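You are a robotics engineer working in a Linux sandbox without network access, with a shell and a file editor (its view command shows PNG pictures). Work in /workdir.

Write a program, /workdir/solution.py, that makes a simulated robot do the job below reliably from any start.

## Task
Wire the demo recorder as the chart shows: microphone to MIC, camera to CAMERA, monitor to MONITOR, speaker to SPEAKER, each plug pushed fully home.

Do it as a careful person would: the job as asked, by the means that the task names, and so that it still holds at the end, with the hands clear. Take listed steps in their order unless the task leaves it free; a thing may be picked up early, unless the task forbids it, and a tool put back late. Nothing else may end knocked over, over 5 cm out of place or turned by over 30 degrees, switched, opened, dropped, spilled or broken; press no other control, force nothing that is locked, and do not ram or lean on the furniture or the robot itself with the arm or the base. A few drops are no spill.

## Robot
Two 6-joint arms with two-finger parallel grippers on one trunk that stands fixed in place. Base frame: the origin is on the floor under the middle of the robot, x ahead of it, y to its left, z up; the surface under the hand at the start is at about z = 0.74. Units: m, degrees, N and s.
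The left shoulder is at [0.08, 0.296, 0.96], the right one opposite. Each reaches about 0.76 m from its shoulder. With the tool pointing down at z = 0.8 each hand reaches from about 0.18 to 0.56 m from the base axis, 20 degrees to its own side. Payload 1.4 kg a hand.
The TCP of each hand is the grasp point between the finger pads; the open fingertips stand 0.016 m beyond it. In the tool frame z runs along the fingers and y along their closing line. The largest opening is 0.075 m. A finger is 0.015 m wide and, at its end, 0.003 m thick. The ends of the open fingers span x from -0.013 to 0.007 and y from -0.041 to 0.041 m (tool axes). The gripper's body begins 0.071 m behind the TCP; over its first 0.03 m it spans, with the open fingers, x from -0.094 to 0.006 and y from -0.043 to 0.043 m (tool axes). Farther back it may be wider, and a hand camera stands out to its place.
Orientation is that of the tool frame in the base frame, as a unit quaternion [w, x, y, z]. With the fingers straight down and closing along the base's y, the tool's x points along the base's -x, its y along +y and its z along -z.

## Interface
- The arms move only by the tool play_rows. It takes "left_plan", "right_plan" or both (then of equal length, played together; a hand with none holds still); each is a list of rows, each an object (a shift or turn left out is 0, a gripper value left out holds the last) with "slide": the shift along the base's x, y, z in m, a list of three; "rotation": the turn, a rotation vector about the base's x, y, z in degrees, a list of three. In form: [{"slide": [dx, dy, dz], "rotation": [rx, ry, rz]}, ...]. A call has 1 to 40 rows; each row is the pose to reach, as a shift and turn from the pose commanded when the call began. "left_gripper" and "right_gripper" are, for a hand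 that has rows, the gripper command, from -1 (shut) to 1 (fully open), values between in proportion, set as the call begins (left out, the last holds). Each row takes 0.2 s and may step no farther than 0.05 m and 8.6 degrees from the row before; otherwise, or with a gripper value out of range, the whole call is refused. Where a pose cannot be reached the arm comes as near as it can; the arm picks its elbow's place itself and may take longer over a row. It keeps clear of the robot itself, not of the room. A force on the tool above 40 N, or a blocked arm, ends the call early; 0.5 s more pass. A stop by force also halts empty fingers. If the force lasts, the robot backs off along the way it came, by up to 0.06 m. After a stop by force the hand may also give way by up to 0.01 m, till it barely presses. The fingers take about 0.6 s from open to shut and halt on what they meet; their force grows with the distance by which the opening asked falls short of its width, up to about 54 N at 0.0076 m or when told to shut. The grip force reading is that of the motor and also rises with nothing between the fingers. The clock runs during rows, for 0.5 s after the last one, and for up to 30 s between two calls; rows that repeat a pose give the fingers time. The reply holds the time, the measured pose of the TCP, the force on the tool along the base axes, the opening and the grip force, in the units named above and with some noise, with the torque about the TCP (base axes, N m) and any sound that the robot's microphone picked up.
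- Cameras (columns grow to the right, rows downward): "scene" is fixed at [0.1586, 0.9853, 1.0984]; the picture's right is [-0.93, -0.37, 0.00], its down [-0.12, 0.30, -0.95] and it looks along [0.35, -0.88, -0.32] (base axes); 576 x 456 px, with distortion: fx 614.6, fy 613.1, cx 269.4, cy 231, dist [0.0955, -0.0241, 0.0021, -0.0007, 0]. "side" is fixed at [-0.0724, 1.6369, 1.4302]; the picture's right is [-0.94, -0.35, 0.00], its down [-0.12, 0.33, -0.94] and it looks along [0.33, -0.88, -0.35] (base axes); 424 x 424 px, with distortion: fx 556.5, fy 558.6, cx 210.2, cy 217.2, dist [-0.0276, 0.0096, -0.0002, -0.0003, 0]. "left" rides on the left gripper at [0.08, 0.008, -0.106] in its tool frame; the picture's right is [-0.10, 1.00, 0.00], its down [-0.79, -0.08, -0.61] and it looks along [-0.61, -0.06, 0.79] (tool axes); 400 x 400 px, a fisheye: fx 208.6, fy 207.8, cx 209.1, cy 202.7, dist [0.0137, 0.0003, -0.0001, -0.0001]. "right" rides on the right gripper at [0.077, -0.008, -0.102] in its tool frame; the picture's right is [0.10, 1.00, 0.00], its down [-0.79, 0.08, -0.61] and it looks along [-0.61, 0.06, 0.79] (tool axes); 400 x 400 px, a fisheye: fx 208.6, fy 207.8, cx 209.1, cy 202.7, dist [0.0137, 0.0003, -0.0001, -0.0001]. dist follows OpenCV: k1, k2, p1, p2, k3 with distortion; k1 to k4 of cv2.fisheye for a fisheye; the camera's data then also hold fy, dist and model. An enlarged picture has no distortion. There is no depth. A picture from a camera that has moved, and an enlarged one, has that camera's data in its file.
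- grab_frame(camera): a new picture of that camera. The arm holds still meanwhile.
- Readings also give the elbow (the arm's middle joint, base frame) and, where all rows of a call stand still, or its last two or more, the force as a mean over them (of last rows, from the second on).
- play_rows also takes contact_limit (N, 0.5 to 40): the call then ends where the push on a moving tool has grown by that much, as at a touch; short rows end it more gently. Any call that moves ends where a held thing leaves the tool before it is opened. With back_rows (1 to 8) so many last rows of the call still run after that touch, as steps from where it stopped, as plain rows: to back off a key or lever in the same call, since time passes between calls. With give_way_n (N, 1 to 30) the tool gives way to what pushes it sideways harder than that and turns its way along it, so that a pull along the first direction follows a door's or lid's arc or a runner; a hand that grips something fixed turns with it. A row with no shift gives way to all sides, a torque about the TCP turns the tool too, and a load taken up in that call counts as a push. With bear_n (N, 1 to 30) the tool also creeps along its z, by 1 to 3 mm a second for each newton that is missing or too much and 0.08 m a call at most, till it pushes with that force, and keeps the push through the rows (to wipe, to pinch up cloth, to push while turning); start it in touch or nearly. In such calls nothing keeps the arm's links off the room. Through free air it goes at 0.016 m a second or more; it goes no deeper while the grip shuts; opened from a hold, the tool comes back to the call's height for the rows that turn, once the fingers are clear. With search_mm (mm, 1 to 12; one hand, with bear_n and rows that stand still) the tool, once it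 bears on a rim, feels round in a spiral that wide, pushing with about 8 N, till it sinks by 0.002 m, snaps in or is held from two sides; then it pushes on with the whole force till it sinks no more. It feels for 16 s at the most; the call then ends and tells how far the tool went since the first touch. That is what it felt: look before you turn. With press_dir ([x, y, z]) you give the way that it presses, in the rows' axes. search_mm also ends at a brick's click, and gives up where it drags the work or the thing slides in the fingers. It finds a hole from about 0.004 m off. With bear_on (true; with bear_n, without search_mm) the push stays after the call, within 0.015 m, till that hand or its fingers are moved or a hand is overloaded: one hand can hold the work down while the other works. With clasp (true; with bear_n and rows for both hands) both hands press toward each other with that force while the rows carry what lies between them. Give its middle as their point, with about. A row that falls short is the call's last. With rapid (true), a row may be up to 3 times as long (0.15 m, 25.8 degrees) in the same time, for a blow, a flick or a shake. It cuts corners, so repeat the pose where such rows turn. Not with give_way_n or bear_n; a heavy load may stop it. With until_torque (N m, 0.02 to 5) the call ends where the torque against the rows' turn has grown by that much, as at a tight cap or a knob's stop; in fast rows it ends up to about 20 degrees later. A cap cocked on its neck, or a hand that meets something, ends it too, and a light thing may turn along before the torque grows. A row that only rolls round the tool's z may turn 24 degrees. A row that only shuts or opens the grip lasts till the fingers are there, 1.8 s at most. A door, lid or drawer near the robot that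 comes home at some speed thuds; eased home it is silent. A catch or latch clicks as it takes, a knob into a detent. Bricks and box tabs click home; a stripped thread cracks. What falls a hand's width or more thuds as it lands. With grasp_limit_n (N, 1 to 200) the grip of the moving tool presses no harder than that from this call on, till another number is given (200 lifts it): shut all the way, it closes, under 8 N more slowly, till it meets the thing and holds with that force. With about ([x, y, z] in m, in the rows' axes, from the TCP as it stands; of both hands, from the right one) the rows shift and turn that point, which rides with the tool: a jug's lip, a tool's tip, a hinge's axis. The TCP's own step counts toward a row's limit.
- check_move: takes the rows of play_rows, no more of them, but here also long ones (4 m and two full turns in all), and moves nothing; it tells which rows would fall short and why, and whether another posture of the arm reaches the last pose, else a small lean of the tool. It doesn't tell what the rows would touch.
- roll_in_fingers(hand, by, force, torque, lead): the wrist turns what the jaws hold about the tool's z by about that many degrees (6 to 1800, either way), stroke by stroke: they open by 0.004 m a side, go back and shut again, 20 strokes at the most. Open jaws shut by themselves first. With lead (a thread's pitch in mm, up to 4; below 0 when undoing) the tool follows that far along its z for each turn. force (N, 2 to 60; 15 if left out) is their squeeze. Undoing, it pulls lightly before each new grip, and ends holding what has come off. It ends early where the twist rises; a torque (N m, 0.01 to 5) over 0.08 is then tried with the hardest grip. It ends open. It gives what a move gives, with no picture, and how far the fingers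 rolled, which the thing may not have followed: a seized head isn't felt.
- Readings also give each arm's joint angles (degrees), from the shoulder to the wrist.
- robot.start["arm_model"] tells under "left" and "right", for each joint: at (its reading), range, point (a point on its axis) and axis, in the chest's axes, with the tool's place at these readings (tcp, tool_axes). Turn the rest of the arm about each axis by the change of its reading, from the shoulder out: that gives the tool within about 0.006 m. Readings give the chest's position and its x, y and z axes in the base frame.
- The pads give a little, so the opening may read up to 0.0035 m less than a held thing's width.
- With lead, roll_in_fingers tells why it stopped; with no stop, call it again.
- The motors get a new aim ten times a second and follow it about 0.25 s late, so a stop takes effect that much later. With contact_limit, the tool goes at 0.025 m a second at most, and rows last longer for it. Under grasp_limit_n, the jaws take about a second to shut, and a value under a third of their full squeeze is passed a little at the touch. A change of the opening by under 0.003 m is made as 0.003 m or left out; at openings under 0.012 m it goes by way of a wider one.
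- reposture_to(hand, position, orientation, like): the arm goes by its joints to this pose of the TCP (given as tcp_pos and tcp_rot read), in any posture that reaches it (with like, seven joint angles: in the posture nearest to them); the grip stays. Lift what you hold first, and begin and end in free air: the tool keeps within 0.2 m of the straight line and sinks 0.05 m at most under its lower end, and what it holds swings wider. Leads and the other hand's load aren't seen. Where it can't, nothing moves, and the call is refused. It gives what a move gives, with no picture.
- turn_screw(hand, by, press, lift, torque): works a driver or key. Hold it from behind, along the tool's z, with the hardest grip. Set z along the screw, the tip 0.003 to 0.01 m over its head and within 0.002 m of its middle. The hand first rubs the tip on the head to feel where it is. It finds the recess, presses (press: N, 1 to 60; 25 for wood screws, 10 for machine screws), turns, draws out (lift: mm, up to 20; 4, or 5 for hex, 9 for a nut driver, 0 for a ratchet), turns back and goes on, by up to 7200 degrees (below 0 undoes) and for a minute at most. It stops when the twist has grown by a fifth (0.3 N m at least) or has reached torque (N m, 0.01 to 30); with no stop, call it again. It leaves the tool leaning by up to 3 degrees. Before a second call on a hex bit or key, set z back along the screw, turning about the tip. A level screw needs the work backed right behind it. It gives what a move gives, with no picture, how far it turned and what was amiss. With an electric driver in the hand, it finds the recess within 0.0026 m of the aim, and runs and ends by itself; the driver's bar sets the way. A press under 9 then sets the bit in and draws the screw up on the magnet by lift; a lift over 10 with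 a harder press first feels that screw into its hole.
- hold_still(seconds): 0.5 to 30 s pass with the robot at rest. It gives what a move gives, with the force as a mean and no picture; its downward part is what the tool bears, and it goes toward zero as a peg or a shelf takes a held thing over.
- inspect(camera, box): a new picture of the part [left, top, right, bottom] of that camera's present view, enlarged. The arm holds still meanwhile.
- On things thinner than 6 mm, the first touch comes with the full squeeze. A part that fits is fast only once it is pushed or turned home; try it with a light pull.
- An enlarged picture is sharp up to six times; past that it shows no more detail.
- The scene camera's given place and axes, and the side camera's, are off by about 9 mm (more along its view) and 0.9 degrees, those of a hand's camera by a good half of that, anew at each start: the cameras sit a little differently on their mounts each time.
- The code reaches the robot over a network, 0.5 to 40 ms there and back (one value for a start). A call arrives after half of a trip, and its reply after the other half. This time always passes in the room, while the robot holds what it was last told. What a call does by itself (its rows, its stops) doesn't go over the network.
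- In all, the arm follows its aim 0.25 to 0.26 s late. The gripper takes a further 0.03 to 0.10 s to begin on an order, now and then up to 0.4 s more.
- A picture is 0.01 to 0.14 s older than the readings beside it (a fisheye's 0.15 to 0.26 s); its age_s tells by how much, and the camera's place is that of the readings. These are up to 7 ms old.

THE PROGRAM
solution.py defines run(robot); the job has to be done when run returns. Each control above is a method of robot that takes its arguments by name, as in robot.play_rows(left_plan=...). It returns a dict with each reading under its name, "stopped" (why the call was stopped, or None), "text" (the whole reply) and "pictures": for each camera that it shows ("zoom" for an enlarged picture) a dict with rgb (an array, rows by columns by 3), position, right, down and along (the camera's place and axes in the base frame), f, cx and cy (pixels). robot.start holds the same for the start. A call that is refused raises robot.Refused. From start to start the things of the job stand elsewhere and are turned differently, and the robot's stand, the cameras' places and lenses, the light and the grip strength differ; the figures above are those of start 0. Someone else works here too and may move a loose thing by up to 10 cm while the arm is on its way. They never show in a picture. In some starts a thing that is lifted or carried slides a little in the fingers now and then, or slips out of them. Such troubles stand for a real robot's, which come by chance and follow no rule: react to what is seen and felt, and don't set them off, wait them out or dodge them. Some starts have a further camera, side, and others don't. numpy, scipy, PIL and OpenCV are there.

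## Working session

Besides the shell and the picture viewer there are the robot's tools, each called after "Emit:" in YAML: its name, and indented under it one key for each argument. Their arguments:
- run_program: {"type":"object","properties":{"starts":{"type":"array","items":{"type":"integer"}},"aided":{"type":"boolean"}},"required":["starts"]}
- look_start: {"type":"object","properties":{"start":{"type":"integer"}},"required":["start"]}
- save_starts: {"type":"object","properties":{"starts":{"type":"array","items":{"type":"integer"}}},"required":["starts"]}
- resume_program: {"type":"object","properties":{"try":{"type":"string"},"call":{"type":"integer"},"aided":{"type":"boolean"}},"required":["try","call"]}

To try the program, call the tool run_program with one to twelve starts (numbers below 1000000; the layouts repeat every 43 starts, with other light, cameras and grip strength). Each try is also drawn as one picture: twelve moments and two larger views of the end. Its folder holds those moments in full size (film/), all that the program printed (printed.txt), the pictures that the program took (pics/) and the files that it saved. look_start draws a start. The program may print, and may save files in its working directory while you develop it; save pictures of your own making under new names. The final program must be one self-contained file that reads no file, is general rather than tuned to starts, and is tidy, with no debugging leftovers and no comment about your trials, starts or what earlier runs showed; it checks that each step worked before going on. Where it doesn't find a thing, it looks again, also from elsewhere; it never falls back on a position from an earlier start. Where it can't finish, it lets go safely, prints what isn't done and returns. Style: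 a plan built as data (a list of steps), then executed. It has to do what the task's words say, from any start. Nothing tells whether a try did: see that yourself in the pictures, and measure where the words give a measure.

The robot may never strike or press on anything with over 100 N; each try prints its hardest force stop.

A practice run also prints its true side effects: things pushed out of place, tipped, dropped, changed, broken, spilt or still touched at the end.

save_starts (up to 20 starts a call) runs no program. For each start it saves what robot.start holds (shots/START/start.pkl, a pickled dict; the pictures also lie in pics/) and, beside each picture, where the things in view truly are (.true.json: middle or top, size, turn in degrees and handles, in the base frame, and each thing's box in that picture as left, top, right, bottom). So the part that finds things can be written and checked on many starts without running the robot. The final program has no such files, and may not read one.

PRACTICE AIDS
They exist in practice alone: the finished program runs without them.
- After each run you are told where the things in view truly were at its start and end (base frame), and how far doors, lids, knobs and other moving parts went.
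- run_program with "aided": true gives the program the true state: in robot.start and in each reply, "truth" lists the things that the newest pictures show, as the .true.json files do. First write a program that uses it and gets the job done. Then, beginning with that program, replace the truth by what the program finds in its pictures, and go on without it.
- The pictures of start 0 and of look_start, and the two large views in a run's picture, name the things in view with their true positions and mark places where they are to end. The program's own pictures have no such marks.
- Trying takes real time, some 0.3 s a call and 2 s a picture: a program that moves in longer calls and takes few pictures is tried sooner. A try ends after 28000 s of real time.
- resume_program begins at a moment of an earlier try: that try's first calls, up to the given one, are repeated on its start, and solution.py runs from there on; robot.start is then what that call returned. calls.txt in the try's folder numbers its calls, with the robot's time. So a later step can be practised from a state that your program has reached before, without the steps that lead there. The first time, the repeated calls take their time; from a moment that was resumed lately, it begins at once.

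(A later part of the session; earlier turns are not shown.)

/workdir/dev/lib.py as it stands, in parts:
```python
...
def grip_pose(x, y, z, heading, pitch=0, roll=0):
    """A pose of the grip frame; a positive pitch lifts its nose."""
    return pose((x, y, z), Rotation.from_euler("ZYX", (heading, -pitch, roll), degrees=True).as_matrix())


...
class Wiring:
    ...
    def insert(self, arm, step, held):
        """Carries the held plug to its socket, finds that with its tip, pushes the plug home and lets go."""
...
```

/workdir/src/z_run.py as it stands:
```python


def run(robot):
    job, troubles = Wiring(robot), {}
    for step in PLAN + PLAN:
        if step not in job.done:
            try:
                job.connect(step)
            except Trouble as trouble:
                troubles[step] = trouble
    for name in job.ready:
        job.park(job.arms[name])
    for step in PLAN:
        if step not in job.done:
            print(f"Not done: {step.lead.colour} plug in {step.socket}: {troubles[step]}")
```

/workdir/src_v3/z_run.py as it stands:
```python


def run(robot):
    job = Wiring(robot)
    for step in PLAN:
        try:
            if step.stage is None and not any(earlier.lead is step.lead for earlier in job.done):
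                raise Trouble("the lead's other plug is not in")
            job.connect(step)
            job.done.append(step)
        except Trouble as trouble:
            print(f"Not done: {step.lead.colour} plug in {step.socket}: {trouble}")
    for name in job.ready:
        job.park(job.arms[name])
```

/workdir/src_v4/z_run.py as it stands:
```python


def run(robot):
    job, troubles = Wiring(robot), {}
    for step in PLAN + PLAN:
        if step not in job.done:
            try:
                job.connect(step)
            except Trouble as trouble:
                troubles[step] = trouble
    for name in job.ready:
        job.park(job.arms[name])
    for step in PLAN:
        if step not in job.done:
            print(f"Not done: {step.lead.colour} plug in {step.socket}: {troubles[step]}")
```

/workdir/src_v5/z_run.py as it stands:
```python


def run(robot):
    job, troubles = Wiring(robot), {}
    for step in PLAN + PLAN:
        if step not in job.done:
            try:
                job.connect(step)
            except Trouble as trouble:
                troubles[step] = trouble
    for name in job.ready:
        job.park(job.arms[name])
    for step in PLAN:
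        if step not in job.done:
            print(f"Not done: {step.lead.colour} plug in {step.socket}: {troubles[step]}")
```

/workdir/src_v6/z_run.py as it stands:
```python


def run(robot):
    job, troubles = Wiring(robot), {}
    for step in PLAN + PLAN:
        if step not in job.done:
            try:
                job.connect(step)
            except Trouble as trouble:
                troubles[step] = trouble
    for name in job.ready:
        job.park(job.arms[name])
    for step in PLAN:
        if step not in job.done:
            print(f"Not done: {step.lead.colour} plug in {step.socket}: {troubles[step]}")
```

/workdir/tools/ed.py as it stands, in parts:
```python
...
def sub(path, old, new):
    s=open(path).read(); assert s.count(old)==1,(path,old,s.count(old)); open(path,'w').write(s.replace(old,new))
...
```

```bash
cd /workdir && sed -n 1,330p src/e_job.py
```

```text
# ---------------------------------------------------------------- the job

# One plug to put in: the hand, the lead and the socket. A plug that can't be taken from behind as it lies is first
# laid down at `stage` (x, y, heading). The first plug of a lead draws that along the line `track` (x), so that the
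# second plug comes to lie there. A `neighbour` is a lead that still lies loose beside it, and may be in the way.
Step = namedtuple("Step", "hand lead socket stage track neighbour", defaults=(None, None))
PLAN = [Step("left", RED, "MIC", (-0.135, 0.22, -50), -0.12, GREY),
        Step("left", RED, "microphone", (-0.11, 0.24, 30)),
        Step("left", GREY, "CAMERA", (-0.135, 0.32, -50), -0.14),
        Step("left", GREY, "camera", (-0.14, 0.2, 20)),
        Step("right", BLACK, "MONITOR", (-0.135, -0.2, 50), -0.12, GREEN),
        Step("right", BLACK, "monitor", (-0.11, -0.21, -30)),
        Step("right", GREEN, "SPEAKER", (-0.135, -0.26, 50), -0.12),
        Step("right", GREEN, "speaker", (-0.115, -0.25, -30))]

# How far a plug may be from where it is thought to be: along, across and up; roll, pitch and heading.
ON_BENCH = np.array((0.005, 0.005, 0.0005, DEG, DEG, 10 * DEG))
IN_FINGERS = (0.002, 0.0003, 0.0012, DEG, 4 * DEG, 0.7 * DEG)
IN_SOCKET = (0.004, 0.0005, 0.0005, DEG, DEG, DEG)
PINCH = 0.007
BEHIND = (0, 0.001 - PINCH)
DROOP = np.array([0, 0, 0.0007])
AHEAD, ACROSS = np.array([1.0, 0, 0]), np.array([0, 1.0, 1])
FORCES = (4, 7, 11, 15, 18, 20, 25, 29, 31, 31, 31)
STEADY_FORCE = 20
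BENDING = np.array([0.00029, 0, 0.00019])
ROCKING = np.array([(0, 0, 0), (0, 0, -3), (0, 0, -4), (0, 0, 0), (0, 0, 3), (0, 0, 0), (0, 2, -1), (0, 2.5, 0),
                    (0, 0, 0), (0, -2, -1), (0, -2.5, 0), (0, 0, 0)])


def socket_pose(name):
    return level(0, SOCKETS[name][0] / 1000, SOCKET_HEIGHT, 0)


def tip_of(lead):
    return pose((BODY_END + lead.pin_length, 0, 0))


def raised(grip, height):
    return pose((0, 0, height)) @ grip


def on_bench(grip, opening):
    """The same pose at the height where the fingertips touch the bench."""
    ends = corners((-0.0055, 0.0065), (-opening / 2, opening / 2), (0.0155,))
    return raised(grip, -apply(grip @ TOOL_IN_GRIP, ends)[:, 2].min())


def is_home(plug, snapped):
    """A plug is home if it snapped and stayed, or if its body is flush with the panel."""
    return plug is not None and -plug[0, 3] - BODY_END < (0.005 if snapped else 0.0005)


def among_devices(plug):
    """Whether a plug's cable leads straight in between the devices."""
    x, y, _ = apply(plug, (-0.1, 0, 0))
    return x > 0 and max(abs(y), abs(plug[1, 3])) < 0.28 and abs(heading_of(plug)) > 150


class Wiring:
    """The state of the job, and the skills that its steps are made of."""

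    def __init__(self, robot):
        self.readings, self.obstacles = dict(robot.start), list(FIXTURES)
        self.arms = {name: Arm(robot, self.readings, name, self.obstacles) for name in ("left", "right")}
        self.robot, self.row, self.ready, self.tipping = robot, None, set(), 1
        self.last_seen, self.done, self.lodged, self.lifts, self.cramped = {}, [], set(), Counter(), False

    # -- getting the bearings

    def find_devices(self, arm):
        """Looks at the panels from a safe distance until their lettering is recognised."""
        views = [View(picture) for name, picture in self.readings["pictures"].items() if name != "side"]
        for attempt in range(9):
            rows = [self.row] if self.row is not None and attempt < 3 else guess_rows(views)
            if not rows:
                x, y = ((0.3, 0.27), (0.34, 0.15), (0.24, 0.42))[attempt % 3]
                with suppress(Trouble):
                    arm.go(raised(arm.grip, 1.05 - arm.tool_read[2, 3]),
                           inverse(arm.row) @ grip_pose(x, arm.side * y, 1.05, 0, -20))
                views = [View(self.robot.grab_frame(camera=name)["pictures"][name]) for name in ("scene", *self.arms)]
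                continue
            row = rows[attempt // 3 % len(rows)]
            for each in self.arms.values():
                if each.name not in self.ready:
                    each.row = row
                if each is not arm:
                    self.park(each)
            with suppress(Trouble):
                arm.travel(grip_pose(-0.13, arm.side * (0.13, 0.03, 0.22)[attempt % 3], 0.17, 0, 4))
            view = arm.look()
            for turn in (0, 6, -6, 12, -12):
                arm.row = row @ level(0, 0, 0, turn)
                if arm.register(view, 0.08, 8):
                    self.row = arm.tool_read @ GRIP_IN_TOOL @ inverse(arm.grip)
                    return
            view.frame = view.read
            views.append(view)
        raise Trouble("the devices were not found")

    def calibrate(self, arm):
        """Teaches the arm where its camera and its fingertips truly are."""
        self.find_devices(arm)
        side, tips, sights = arm.side, False, 0
        for x, y, z, heading, pitch in ((-0.1, 0.05, 0.12, 0, 0), (-0.11, 0.2, 0.08, 0, -32), (-0.1, 0.26, 0.12, 0, 0),
                                        (-0.12, 0.3, 0.08, -40, 0), (-0.12, 0.1, 0.08, 45, 0),
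                                        (-0.09, 0.1, 0.07, 0, -32), (-0.09, 0.17, 0.05, 0, 0)):
            try:
                arm.travel(grip_pose(x, side * y, z, side * heading, pitch))
            except Trouble:
                continue
            sights += arm.register(arm.look(), 0.03)
            tips = tips or pitch < 0 and arm.calibrate_fingertips()
        if sights < 3 or not tips:
            raise Trouble(f"the {arm.name} arm could not get its bearings")
        self.ready.add(arm.name)

    # -- finding a plug

    def masked(self, arm, view, margin=0.002):
        """Mask of what the hand, the devices and the seated plugs cover in a picture."""
        boxes = [np.array(box) + (-0.003, 0.003) for box in self.obstacles]
        parts = [corners(xs, ys, zs) for xs, span, zs in boxes
                 for cuts in [np.linspace(*span, 1 + int(np.ptp(span) / 0.08 + 1))] for ys in zip(cuts, cuts[1:])]
        return arm.hidden(view, margin) | view.cover(parts)

    def look_down(self, arm, x, y, height):
        """Brings the camera over a place on the bench, as nearly as the arm can."""
        for back, heading, pitch in [(back, heading, pitch) for back in (-0.02, 0.03, -0.07, 0.08, 0.13)
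                                     for heading in (0, 35 * arm.side) for pitch in (-32, -17)]:
            grip = level(x, y, height, heading) @ grip_pose(-back, 0, 0, 0, pitch)
            if arm.reach(grip, spare=0.005) is not None and arm.clearance(grip, FULL_OPENING) > 0.025:
                return arm.travel(grip, opening=FULL_OPENING)
        raise Trouble("no view of that place")

    def survey(self, arm, lead, place, height):
        """Looks down on a place: likely poses of this lead's plugs round it."""
        try:
            self.look_down(arm, *place, height)
        except Trouble:
            return []
        view = arm.look()
        arm.register(view)
        return [guess for _, guess in spot_plugs(view, lead, self.masked(arm, view))]

    def identify(self, arm, lead, guess):
        """The exact pose of a plug that lies about there, or None if there is none."""
        view = arm.zoom(guess[:3, 3], 0.05)
        hidden, fits = self.masked(arm, view), []
        for flip in (0, 180):
            plug, agreed = fit_lying(view, lead, guess @ level(0, 0, 0, flip), ON_BENCH, hidden)
            behind = level(*plug[:2, 3], plug[2, 3] - 0.002, heading_of(plug))
            cable = plastic_on(view, lead, hidden, behind, (-0.043, -0.031), (-0.007, 0.008))
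            fits.append((agreed + 0.4 * cable.max(1).mean(), agreed, plug))
        _, agreed, plug = max(fits, key=lambda one: one[0])
        return plug if agreed > 0.6 else None

    def find_plug(self, arm, lead, first, usual):
        """A loose plug of the lead: the one that was last seen or, of an untouched lead, the one toward the robot."""
        side, spare = arm.side, None
        expected = self.last_seen.get(lead, np.array((-0.25, usual[1]) if first else usual))
        for count, place in enumerate([self.last_seen.get(lead, usual), usual, (-0.1, 0.27 * side), (-0.08, 0.47 * side),
                                       (-0.1, 0.1 * side), (0.08, 0.42 * side), (-0.1, -0.05 * side)]):
            guesses = self.survey(arm, lead, place, 0.1 if count < 2 else 0.14)
            for guess in sorted(guesses, key=lambda one: np.linalg.norm(one[:2, 3] - expected)):
                if np.linalg.norm(guess[:2, 3] - place) > 0.07:
                    place = guess[:2, 3]
                    guess = min(self.survey(arm, lead, place, 0.1), default=guess,
                                key=lambda one: np.linalg.norm(one[:2, 3] - place))
                plug = self.identify(arm, lead, guess)
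                if plug is not None and (not first or plug[0, 3] < 0.03 or abs(heading_of(plug)) > 90):
                    self.last_seen[lead] = plug[:2, 3]
                    return plug
                spare = spare if plug is None else plug
        if spare is None:
            raise Trouble(f"no loose {lead.colour} plug was found")
        return spare

    def in_the_way(self, arm, step, plug):
        """Whether the neighbouring lead lies where the fingers will close on this plug, or where it is to be laid."""
        view = arm.look()
        hidden, half = self.masked(arm, view), step.lead.body[0] / 2 + 0.011
        near = [plastic_on(view, step.neighbour, hidden, level(*plug[:3, 3], heading_of(plug)), xs, (-width, width))
                for xs, width in (((-0.02, BODY_END - 0.002), half), ((-0.055, -0.02), 0.01))]
        return (sum((patch > 0.6).sum() for patch in near) > 25
                or any(score > 0.6 and abs(other[1, 3]) < abs(step.stage[1]) + 0.06
                       for score, other in spot_plugs(view, step.neighbour, hidden)))

    def crossed(self, arm, step):
        """Whether the two leads touch, while the neighbour's near plug is free to be lifted."""
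        self.look_down(arm, 0.055, 0.41 * arm.side, 0.22)
        arm.locate()
        patch = level(0, 0.42 * arm.side, 0.003, 0), (-0.16, 0.3), (-0.16, 0.16)
        views = [arm.zoom((x, 0.42 * arm.side, 0), 0.14) for x in (-0.03, 0.19)]
        own, other = (np.max([plastic_on(view, lead, self.masked(arm, view), *patch) for view in views], axis=0) > 0.6
                      for lead in (step.lead, step.neighbour))
        other = streaks(other)
        apart = cv2.distanceTransform(np.uint8(~other), cv2.DIST_L2, 3)
        contacts = np.argwhere(streaks(own & (apart > 2.5)) & (apart < 8))
        return len(contacts) > 20 and np.linalg.norm(contacts - np.argwhere(other)[0], axis=1).min() > 50

    # -- taking and laying down

    def choose_grasp(self, arm, lead, plug, ways, pitches, rolls, skews):
        """The least awkward free and reachable pose of the grip on a lying plug, or None.

        A way to take it is the grip's heading on the plug and its place along that.
        """
        options, stubborn = itertools.product(ways, pitches, rolls, skews), 14 if lead.body[0] > 0.02 else 45
        for (flip, along), pitch, roll, skew in sorted(options, key=lambda one: (
                1500 * max(0, one[0][1]) + 2.5 * abs(one[2]) + abs(one[3]) + 2.5 * max(0, abs(one[3]) - stubborn))):
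            x, y, _ = apply(plug, (along, 0, 0))
            grip = on_bench(grip_pose(x, y, 0, heading_of(plug) + flip + skew, pitch, roll), self.span(lead))
            if (all(arm.clearance(raised(grip, height), self.span(lead)) > 0.004 for height in (0, 0.04, 0.07))
                    and all(arm.reach(raised(grip, height), spare=0.006) is not None for height in (0, 0.07))):
                return grip
        return None

    def any_grasp(self, arm, lead, plug):
        """A pose of the grip in which a plug can at least be moved, from its front if that can be done."""
        grip = self.choose_grasp(arm, lead, plug, ((180, 0), BEHIND, (180, 0.01)), (-24, -32, -12, 0, 12, 22, -45),
                                 (0, 12, -12), (0, 7, -7, 14, -14, 21, -21, 32, -32, 45, -45))
        if grip is None:
            raise Trouble(f"the {lead.colour} plug is out of reach")
        return raised(grip, 0.0065 * self.cramped)

    @staticmethod
    def span(lead):
        return lead.body[0] + 0.016

    @staticmethod
    def holds(arm, lead):
        return abs(arm.opening + 0.0014 - lead.body[0]) < 0.0016

    def take(self, arm, lead, plug, grip):
        """Picks a plug up from the bench; its pose in the grip, if it was taken from behind."""
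        held = inverse(grip) @ level(*grip[:2, 3], lead.body[1] / 2, heading_of(grip)) @ pose((PINCH, 0, 0))
        skew, self.cramped = abs(plug[:2, 0] @ grip[:2, 1]), False
        arm.travel(raised(grip, 0.03), opening=self.span(lead) + 0.03 * max(0, skew - 0.36))
        arm.locate()
        view = arm.zoom(plug[:3, 3], 0.04)
        seen, agreed = fit_lying(view, lead, plug, 0.4 * ON_BENCH, arm.hidden(view, 0.001), (8, 16, 24))
        if agreed < 0.35:
            raise Trouble("the plug is no longer there")
        if agreed > 0.6:
            pitch, heading = np.arcsin(seen[2, 0]) / DEG, heading_of(plug)
            grip = (resting(lead, *seen[:2, 3], heading, pitch * (pitch < -5))
                    @ inverse(resting(lead, *plug[:2, 3], heading)) @ grip)
        arm.go(raised(grip, 0.012), raised(grip, -0.002), stride=0.01, touching=True)
        if gap(arm.grip, grip)[2] > 0.003:
            raise Cramped("something lies under the fingers")
        arm.set_opening(0)
        if arm.opening > lead.body[0] + 0.0015 + 0.03 * skew * (skew > 0.4):
            raise Cramped("the fingers closed on more than the plug")
        arm.go(raised(grip, 0.035))
        if arm.opening < lead.body[1] - 0.003:
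            raise Trouble("the fingers did not get the plug")
        return held

    def tip_over(self, arm, lead, grip):
        """Rolls a flat plug that stands between the open fingers onto a broad face, each time to the other side."""
        self.tipping, touch = -self.tipping, (arm.opening - lead.body[1]) / 2
        arc = ((0, 0.013), (touch, 0.014), (touch + 0.011, 0.018), (touch + 0.024, 0.019))
        for way in (self.tipping, -self.tipping):
            path = arm.route([pose(way * aside * grip[:3, 1]) @ raised(grip, up) for aside, up in arc], 0.004, 0.003)
            if path is not None:
                return arm.drive(path)

    def lay_down(self, arm, lead):
        """Lowers the hand to the bench where it is, lets go, sees that the plug lies flat, and rises."""
        grip, upright = on_bench(arm.grip, self.span(lead)), 0.009 < arm.opening < lead.body[0] - 0.006
        arm.go(raised(grip, 0.012), raised(grip, 0.001), stride=0.015, touching=True)
        arm.set_opening(self.span(lead) + 0.008)
        self.last_seen[lead] = grip[:2, 3]
        if upright:
            self.tip_over(arm, lead, grip)
        arm.go(raised(arm.grip, 0.06))

    def lay_at(self, arm, lead, ways):
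        """Carries the held plug along the first of these ways (lists of poses) that is free, and lays it down."""
        for *vias, end in ways:
            end = on_bench(end, self.span(lead))
            if (all(arm.reach(raised(end, height), spare=0.007) is not None for height in (0, 0.03))
                    and arm.clearance(end, self.span(lead) + 0.008) > 0.008):
                path = arm.route(vias + [raised(end, 0.03)])
                if path is not None:
                    arm.drive(path)
                    return self.lay_down(arm, lead)
        raise Trouble("there is no room to lay the plug down")

    def turn_round(self, arm, step, plug):
        """Lays a plug where and so that it can be taken from behind."""
        grip = self.any_grasp(arm, step.lead, plug)
        flip = 180 * (plug[:2, 0] @ grip[:2, 0] < 0)
        heading, pitch, roll = arm.numbers(grip)[3:]
        side, (*stop, wanted) = arm.side, step.stage
        via = stop if step.track is None else (-0.14, side * max(side * plug[1, 3], side * stop[1] + 0.1))
        ahead = arm.azimuth(stop)
        self.take(arm, step.lead, plug, grip)
        self.lay_at(arm, step.lead, ([grip_pose(*via, 0.05, (heading + end) / 2, min(pitch, -20)),
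                                      grip_pose(*stop, 0, end, pitch, roll)]
                                     for end in np.linspace(ahead + wrap(wanted + flip - ahead), ahead, 26)))

    def lay_aside(self, arm, lead, clear_of):
        """Lifts a whole lead off the bench by its near plug, and lays it out straight, away from a place."""
        self.lifts[lead] += 1
        plug = self.find_plug(arm, lead, True, (-0.06, clear_of[1]))
        grip = self.any_grasp(arm, lead, plug)
        lane = arm.side * (0.5 if abs(clear_of[1]) < 0.44 else 0.36)
        x, y = plug[:2, 3]
        rise = arm.side * max(arm.side * y, 0.35)
        way, lift = [], [(x + 0.05, (y + rise) / 2, 0.15)]
        if among_devices(plug):
            lift = [(-0.1, y, 0.1), (-0.09, y, 0.33), (-0.05, rise, 0.33)]
        for place in lift + [(0.06, rise, 0.31), (0.15, lane, 0.3), (0.08, lane, 0.21), (0, lane, 0.11),
                             (-0.1, lane, 0.04)]:
            poses = (level(*place, share * arm.azimuth(place)) @ grip_pose(-0.04, 0, 0, 0, pitch)
                     for pitch in (-24, -12, 0, 12, 24, 36) for share in (0, 0.5, 1))
            way += itertools.islice((one for one in poses if arm.reach(one, spare=0.004) is not None), 1)
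        self.take(arm, lead, plug, grip)
        arm.go(*way, stride=0.016)
        self.lay_down(arm, lead)

    # -- putting a plug in

    def carry(self, arm, step):
        """Brings the held plug before its socket; a first plug draws the lead after it, along the bench."""
        start, end, side = arm.grip[1, 3], socket_pose(step.socket)[1, 3], arm.side
```

```bash
cd /workdir && sed -n '331,$p' src/e_job.py
```

```text
        front = grip_pose(-0.1, end + 0.025 * side, 0.06, 0, -30)
        if step.track is not None and side * (start - end) > 0.08:
            heading = side * max(-95, side * arm.azimuth((step.track, start)) - 100)
            arm.go(grip_pose(step.track, start - 0.03 * side, 0.15, heading, -10),
                   grip_pose(step.track, end, 0.15, -95 * side, -10), grip_pose(-0.085, end, 0.1, -30 * side, -15), front)
        else:
            arm.travel(front)

    def see_hold(self, arm, lead, held, view, grip, spread):
        """The plug's pose in the grip, from a picture of it in the fingers."""
        hidden, best = arm.hidden(view, 0.0005), (held, 0)
        for pitch in (0, 10, -10, 20, -20):
            plug, agreed = fit_plug(view, lead, grip @ pose(turn=(0, pitch * DEG, 0)) @ held, spread, hidden,
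                                    (0.003, 0.002, 0.001, 0.001))
            if agreed > best[1] + 0.15:
                best = inverse(grip) @ plug, agreed
            if best[1] > 0.8:
                break
        held, agreed = best
        roll, rise, turn = gap(np.eye(4), held)[3:] / DEG
        if agreed < 0.5 or np.hypot(roll, turn) > 9 or not -(15 if agreed > 0.8 else 9) < rise < 9 or abs(held[2, 3]) > 0.005:
            raise Trouble("the plug has slid in the fingers")
        return held

    def feel(self, arm, tip):
        """The true pose of the plug's tip while the arm bends under its push."""
        for search in (0.015, 0.03, 0.009):
            grip = arm.grip_under_load(search)
            if grip is not None:
                return grip @ tip
        raise Trouble("the panel is out of sight")

    def push(self, arm, tip, seen, places, forces):
        """Leads the plug's tip, level, from where it was seen through these places, pushing with these forces."""
        bend, path = arm.grip @ tip @ inverse(seen), [arm.joints]
        strains = [arm.strain((arm.grip @ tip)[:3, 3], force) for force in forces]
        for place in places:
            path.append(arm.joints_for(bend @ pose(place) @ inverse(tip), path[-1])[0])
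        arm.follow(np.add(arm.led(path[1:]), strains))

    def touch(self, arm, lead, tip, place):
        """Brings the plug's tip straight up to a place on the panel and sets it on lightly; its pose there."""
        for distance in (0.026, 0.016, 0.006):
            arm.go(pose(place - distance * AHEAD) @ inverse(tip), stride=0.008)
            if distance < 0.02:
                arm.locate(0.007)
        if not self.holds(arm, lead):
            raise Trouble("the plug has slipped out")
        self.push(arm, tip, arm.grip @ tip, place + np.outer(np.arange(-3, 4) * 0.001, AHEAD),
                  np.outer((0, 0, 0, 0, 1, 2.5, FORCES[0]), AHEAD))
        return self.feel(arm, tip)

    def measure_hold(self, arm, step, held):
        """Where the plug truly sits in the grip: seen against the bench, and its tip touched on the panel."""
        lead, above = step.lead, socket_pose(step.socket)[:3, 3] + (0, 0, 0.01)
        if not self.holds(arm, lead):
            raise Trouble("the plug has slipped out")
        view, grip = arm.zoom(apply(arm.grip @ held, (0.004, 0, 0)), 0.032), arm.grip
        held = self.see_hold(arm, lead, held, view, grip, IN_FINGERS)
        for _ in range(3):
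            seen = self.touch(arm, lead, held @ tip_of(lead), above)[:3, 3]
            arm.relax()
            clear = 0.005 < seen[2] - SOCKET_HEIGHT < 0.02
            if clear:
                held = self.see_hold(arm, lead, held @ pose(-seen[0] * AHEAD), view, grip, (0.0003, *IN_FINGERS[1:]))
            if clear and seen[0] < 0.0045:
                return held
            above = above + (0, 0, 0.8 * (SOCKET_HEIGHT + 0.01 - seen[2]))
        raise Missed("the plug's tip did not meet the panel")

    def enter(self, arm, lead, tip, centre):
        """Feels for the socket with the plug's tip until that sinks in; its pose then."""
        share, aim = np.linspace(0, 1, 36), centre
        spiral = np.sin(np.pi * share)[:, None] * np.c_[0 * share, np.cos(24 * share), np.sin(24 * share)]
        for radius in (0.0025, 0.003, 0.004, 0.004, 0.006, 0.009):
            seen = self.touch(arm, lead, tip, aim)
            miss = (seen[:3, 3] - centre) * ACROSS
            if seen[0, 3] < lead.entry and np.linalg.norm(miss) < radius:
                self.push(arm, tip, seen, centre + radius * spiral, np.outer([2.5] * 35 + [FORCES[0]], AHEAD))
                seen = self.feel(arm, tip)
            if seen[0, 3] > lead.entry and np.linalg.norm((seen[:3, 3] - centre) * ACROSS) < 0.006:
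                return seen
            aim = aim - 0.7 * miss
            arm.relax()
        raise Missed("the plug did not find the socket")

    def press_home(self, arm, step, tip, seen):
        """Feeds the plug in with no more force than it takes, rocking it where it sticks, till it snaps home."""
        centre = socket_pose(step.socket)[:3, 3] + DROOP
        level_now, held_force, stride = 0, FORCES[0], 0.003
        for _ in range(40):
            force, depth = FORCES[level_now], seen[0, 3]
            if force > STEADY_FORCE:
                aside = (0, 0, 2 * (level_now % 3 - 1) * (force == FORCES[-1]))
                forces = np.outer((18, force, force, force, 16), AHEAD) + aside
            else:
                forces = force * AHEAD + (ROCKING if force > 12 else ROCKING[:1])
            places = centre + (depth + stride) * AHEAD + np.outer(forces[:, 0] - held_force, BENDING)
            held_force = 0
            with suppress(Trouble):
                self.push(arm, tip, seen, places, forces)
                held_force = forces[-1, 0]
            seen = self.feel(arm, tip)
            stride = np.clip(1.3 * (seen[0, 3] - depth), 0.002, 0.006)
            level_now += seen[0, 3] - depth < 0.0012
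            if seen[0, 3] > 0.003:
                self.lodged.add(step)
            elif force > 12 and step not in self.lodged:
                arm.relax()
                raise Missed("the plug stood on the socket's rim")
            if arm.heard_snap or level_now == len(FORCES) or seen[0, 3] > step.lead.pin_length + 0.005:
                break
        arm.relax()

    def insert(self, arm, step, held):
        """Carries the held plug to its socket, finds that with its tip, pushes the plug home and lets go."""
        centre, arm.heard_snap = socket_pose(step.socket)[:3, 3] + DROOP, False
        for tries_left in (2, 1, 0):
            self.carry(arm, step)
            try:
                held = self.measure_hold(arm, step, held)
                tip = held @ tip_of(step.lead)
                self.press_home(arm, step, tip, self.enter(arm, step.lead, tip, centre))
                return self.let_go(arm, step)
            except Missed:
                if not tries_left:
                    raise
                arm.go(pose(-0.025 * AHEAD) @ arm.grip)

    def let_go(self, arm, step):
        """Leaves the plug in its socket, and sees that it is home."""
        arm.set_opening(self.span(step.lead))
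        arm.go(pose((-0.02, 0, 0.05)) @ arm.grip)
        if not is_home(self.seen_in_socket(arm, step), arm.heard_snap):
            raise Trouble("the plug is not home")

    def seen_in_socket(self, arm, step):
        """The pose of the plug that sticks in the step's socket, or None."""
        lead, home, fits = step.lead, socket_pose(step.socket) @ pose((-BODY_END, 0, 0)), [(None, 0)]
        for x, aside, z, pitch in ((-0.075, 0, 0.095, -18), (-0.06, -0.015, 0.11, -28), (-0.04, 0.015, 0.12, -32)):
            try:
                arm.travel(grip_pose(x, home[1, 3] + aside, z, 0, pitch), opening=FULL_OPENING)
            except Trouble:
                continue
            if not arm.locate(0.007):
                continue
            view = arm.zoom(apply(home, (-0.01, 0, 0)), 0.045)
            for out in np.arange(0, lead.pin_length, 0.006):
                fits.append(fit_plug(view, lead, home @ pose(-out * AHEAD), IN_SOCKET, arm.hidden(view, 0.001)))
            if max(agreed for _, agreed in fits) > 0.8:
                break
        plug, agreed = max(fits, key=lambda result: result[1])
        return plug if agreed > 0.55 else None

    def push_again(self, arm, step, plug):
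        """Takes a plug that sticks in its socket and pushes it home."""
        held = pose((PINCH, 0, 0))
        grip, tip = pose(plug[:3, 3]) @ inverse(held), held @ tip_of(step.lead)
        arm.go(raised(grip, 0.03), opening=self.span(step.lead))
        for height in (0.008, 0):
            arm.locate()
            arm.go(raised(grip, height), stride=0.008)
        arm.set_opening(0)
        if not self.holds(arm, step.lead):
            raise Trouble("the fingers did not get the plug")
        arm.heard_snap = False
        self.press_home(arm, step, tip, self.feel(arm, tip))
        self.let_go(arm, step)

    # -- the steps of the plan

    def recover(self, arm, step):
        """After a mishap: lays down what the hand holds, or leaves it in its socket, and lifts the hand."""
        arm.relax()
        holding = arm.opening > 0.003 and arm.reading("finger_force") > 20
        if holding and step not in self.lodged and not self.cramped:
            with suppress(Trouble):
                x, y, _, heading = arm.numbers(arm.grip)[:4]
                self.lay_at(arm, step.lead, ([grip_pose(np.clip(x, -0.14, limit), y, 0, heading, pitch)]
                                             for pitch in (0, -12, -24, -32)
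                                             for limit in (-0.1 if abs(y) < 0.33 else x, -0.085, -0.07)))
        if arm.reading("finger_force") > 20 and arm.opening > 0.003:
            self.last_seen[step.lead] = arm.grip[:2, 3]
        arm.set_opening(max(arm.opening, self.span(step.lead)))
        with suppress(Trouble):
            arm.go(raised(arm.grip, max(0.005, 0.07 - arm.grip[2, 3])))

    def attempt(self, arm, step):
        """One try at a step; False if it only got the plug ready."""
        plug = self.seen_in_socket(arm, step) if step in self.lodged else None
        if plug is not None:
            if not is_home(plug, False):
                self.push_again(arm, step, plug)
            return True
        self.lodged.discard(step)
        first = step.track is not None
        usual = (-0.06, 0.39 * arm.side) if first else (-0.13, 0.22 * arm.side)
        plug = self.find_plug(arm, step.lead, first, usual)
        if first and among_devices(plug) and self.lifts[step.lead] < 5:
            self.lay_aside(arm, step.lead, plug[:2, 3])
            return False
        if step.neighbour and self.lifts[step.neighbour] < 3:
            if self.in_the_way(arm, step, plug) or self.crossed(arm, step):
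                self.lay_aside(arm, step.neighbour, plug[:2, 3])
                return False
            self.lifts[step.neighbour] = 3
        grip = self.choose_grasp(arm, step.lead, plug, (BEHIND,), (0, 5, -3), (0,), (0, 7, -7, 14, -14, 21, -21))
        if grip is None or plug[2, 2] < 0.5 or self.cramped or first and abs(heading_of(plug)) > 145:
            self.turn_round(arm, step, plug)
            return False
        self.insert(arm, step, self.take(arm, step.lead, plug, grip))
        return True

    def connect(self, step):
        """Carries out one step of the plan, beginning it anew after a mishap."""
        arm, trouble = self.arms[step.hand], Trouble("the plug could not be turned round")
        if step.track is None and not any(earlier.lead is step.lead for earlier in self.done):
            raise Trouble("the lead's other plug is not in")
        if arm.name not in self.ready:
            self.calibrate(arm)
        self.cramped = False
        for _ in range(9):
            try:
                if self.attempt(arm, step):
                    y = socket_pose(step.socket)[1, 3]
                    self.obstacles.append(((-0.05, 0), (y - 0.011, y + 0.011), (0.03, 0.048)))
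                    self.last_seen.pop(step.lead, None)
                    return self.done.append(step)
            except Trouble as mishap:
                trouble, self.cramped = mishap, isinstance(mishap, Cramped)
                with suppress(Trouble):
                    self.recover(arm, step)
        raise trouble

    def park(self, arm):
        """Swings an arm to its side, high over the bench and clear of the devices."""
        to_row = inverse(arm.row)
        if arm.side * arm.tool_read[1, 3] > 0.38 and arm.tool_read[2, 3] > BENCH_HEIGHT + 0.17:
            return
        for x, y, z in ((0.28, 0.45, 0.95), (0.2, 0.42, 1.05), (0.26, 0.3, 1.05)):
            with suppress(Trouble):
                return arm.travel(to_row @ grip_pose(x, arm.side * y, z, 20 * arm.side, -32), opening=FULL_OPENING)
```

```bash
cd /workdir && awk 'length>120{print FILENAME": "FNR": "length}' src/*.py; cat tools/ed.py; tools/build.sh src/z_run.py; python3 - <<'E'
import ast,re,collections
s=open('/workdir/solution.py').read()
t=ast.parse(s)
names=set()
for n in ast.walk(t):
    if isinstance(n,(ast.FunctionDef,ast.ClassDef)): names.add(n.name)
for n in t.body:
    if isinstance(n,ast.Assign):
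        for x in ast.walk(n):
            if isinstance(x,ast.Name) and isinstance(x.ctx,ast.Store): names.add(x.id)
for n in sorted(names):
    c=len(re.findall(r'\b'+n+r'\b',s))
    if c<2: print(n,c)
E
python3 -m pyflakes solution.py 2>&1 | head
```

```text
src/e_job.py: 164: 121
src/e_job.py: 335: 122
src/e_job.py: 351: 126
A,B,C,D,J,Z=['/workdir/src/'+n for n in('a_geometry.py','b_panels.py','c_arm.py','d_plugs.py','e_job.py','z_run.py')]
T='/workdir/dev/trace.py'
def sub(path, old, new):
    s=open(path).read(); assert s.count(old)==1,(path,old,s.count(old)); open(path,'w').write(s.replace(old,new))
def method(path, name, new):
    """replace a whole method/function by new text"""
    import re
    s=open(path).read(); m=re.search(r'^( *)def %s\(.*?(?=^\1(?:def|@|# --|class)|^\S|\Z)'%name,s,re.S|re.M); assert m,name
    body=m.group(0); tail=body[len(body.rstrip('\n')):]
    open(path,'w').write(s[:m.start()]+(new.strip('\n')+tail if new.strip() else '')+s[m.end():])
python3.13: No module named pyflakes
```

```bash
cd /workdir && python3 - <<'E'
import sys; sys.path.insert(0,'tools')
from ed import *
sub(J,'''        for count, place in enumerate([self.last_seen.get(lead, usual), usual, (-0.1, 0.27 * side), (-0.08, 0.47 * side),
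                                       (-0.1, 0.1 * side), (0.08, 0.42 * side), (-0.1, -0.05 * side)]):
''','''        elsewhere = np.array([(-0.1, 0.27), (-0.08, 0.47), (-0.1, 0.1), (0.08, 0.42), (-0.1, -0.05)]) * (1, side)
        for count, place in enumerate([self.last_seen.get(lead, usual), usual, *elsewhere]):
''')
sub(J,'''                   grip_pose(step.track, end, 0.15, -95 * side, -10), grip_pose(-0.085, end, 0.1, -30 * side, -15), front)
''','''                   grip_pose(step.track, end, 0.15, -95 * side, -10),
                   grip_pose(-0.085, end, 0.1, -30 * side, -15), front)
''')
sub(J,'''        if agreed < 0.5 or np.hypot(roll, turn) > 9 or not -(15 if agreed > 0.8 else 9) < rise < 9 or abs(held[2, 3]) > 0.005:
''','''        square = np.hypot(roll, turn) < 9 and -(15 if agreed > 0.8 else 9) < rise < 9 and abs(held[2, 3]) < 0.005
        if agreed < 0.5 or not square:
''')
E
awk 'length>120{print FILENAME": "FNR": "length}' src/*.py; tools/build.sh src/z_run.py; cp -r src src_v7
```

```text
(no output)
```

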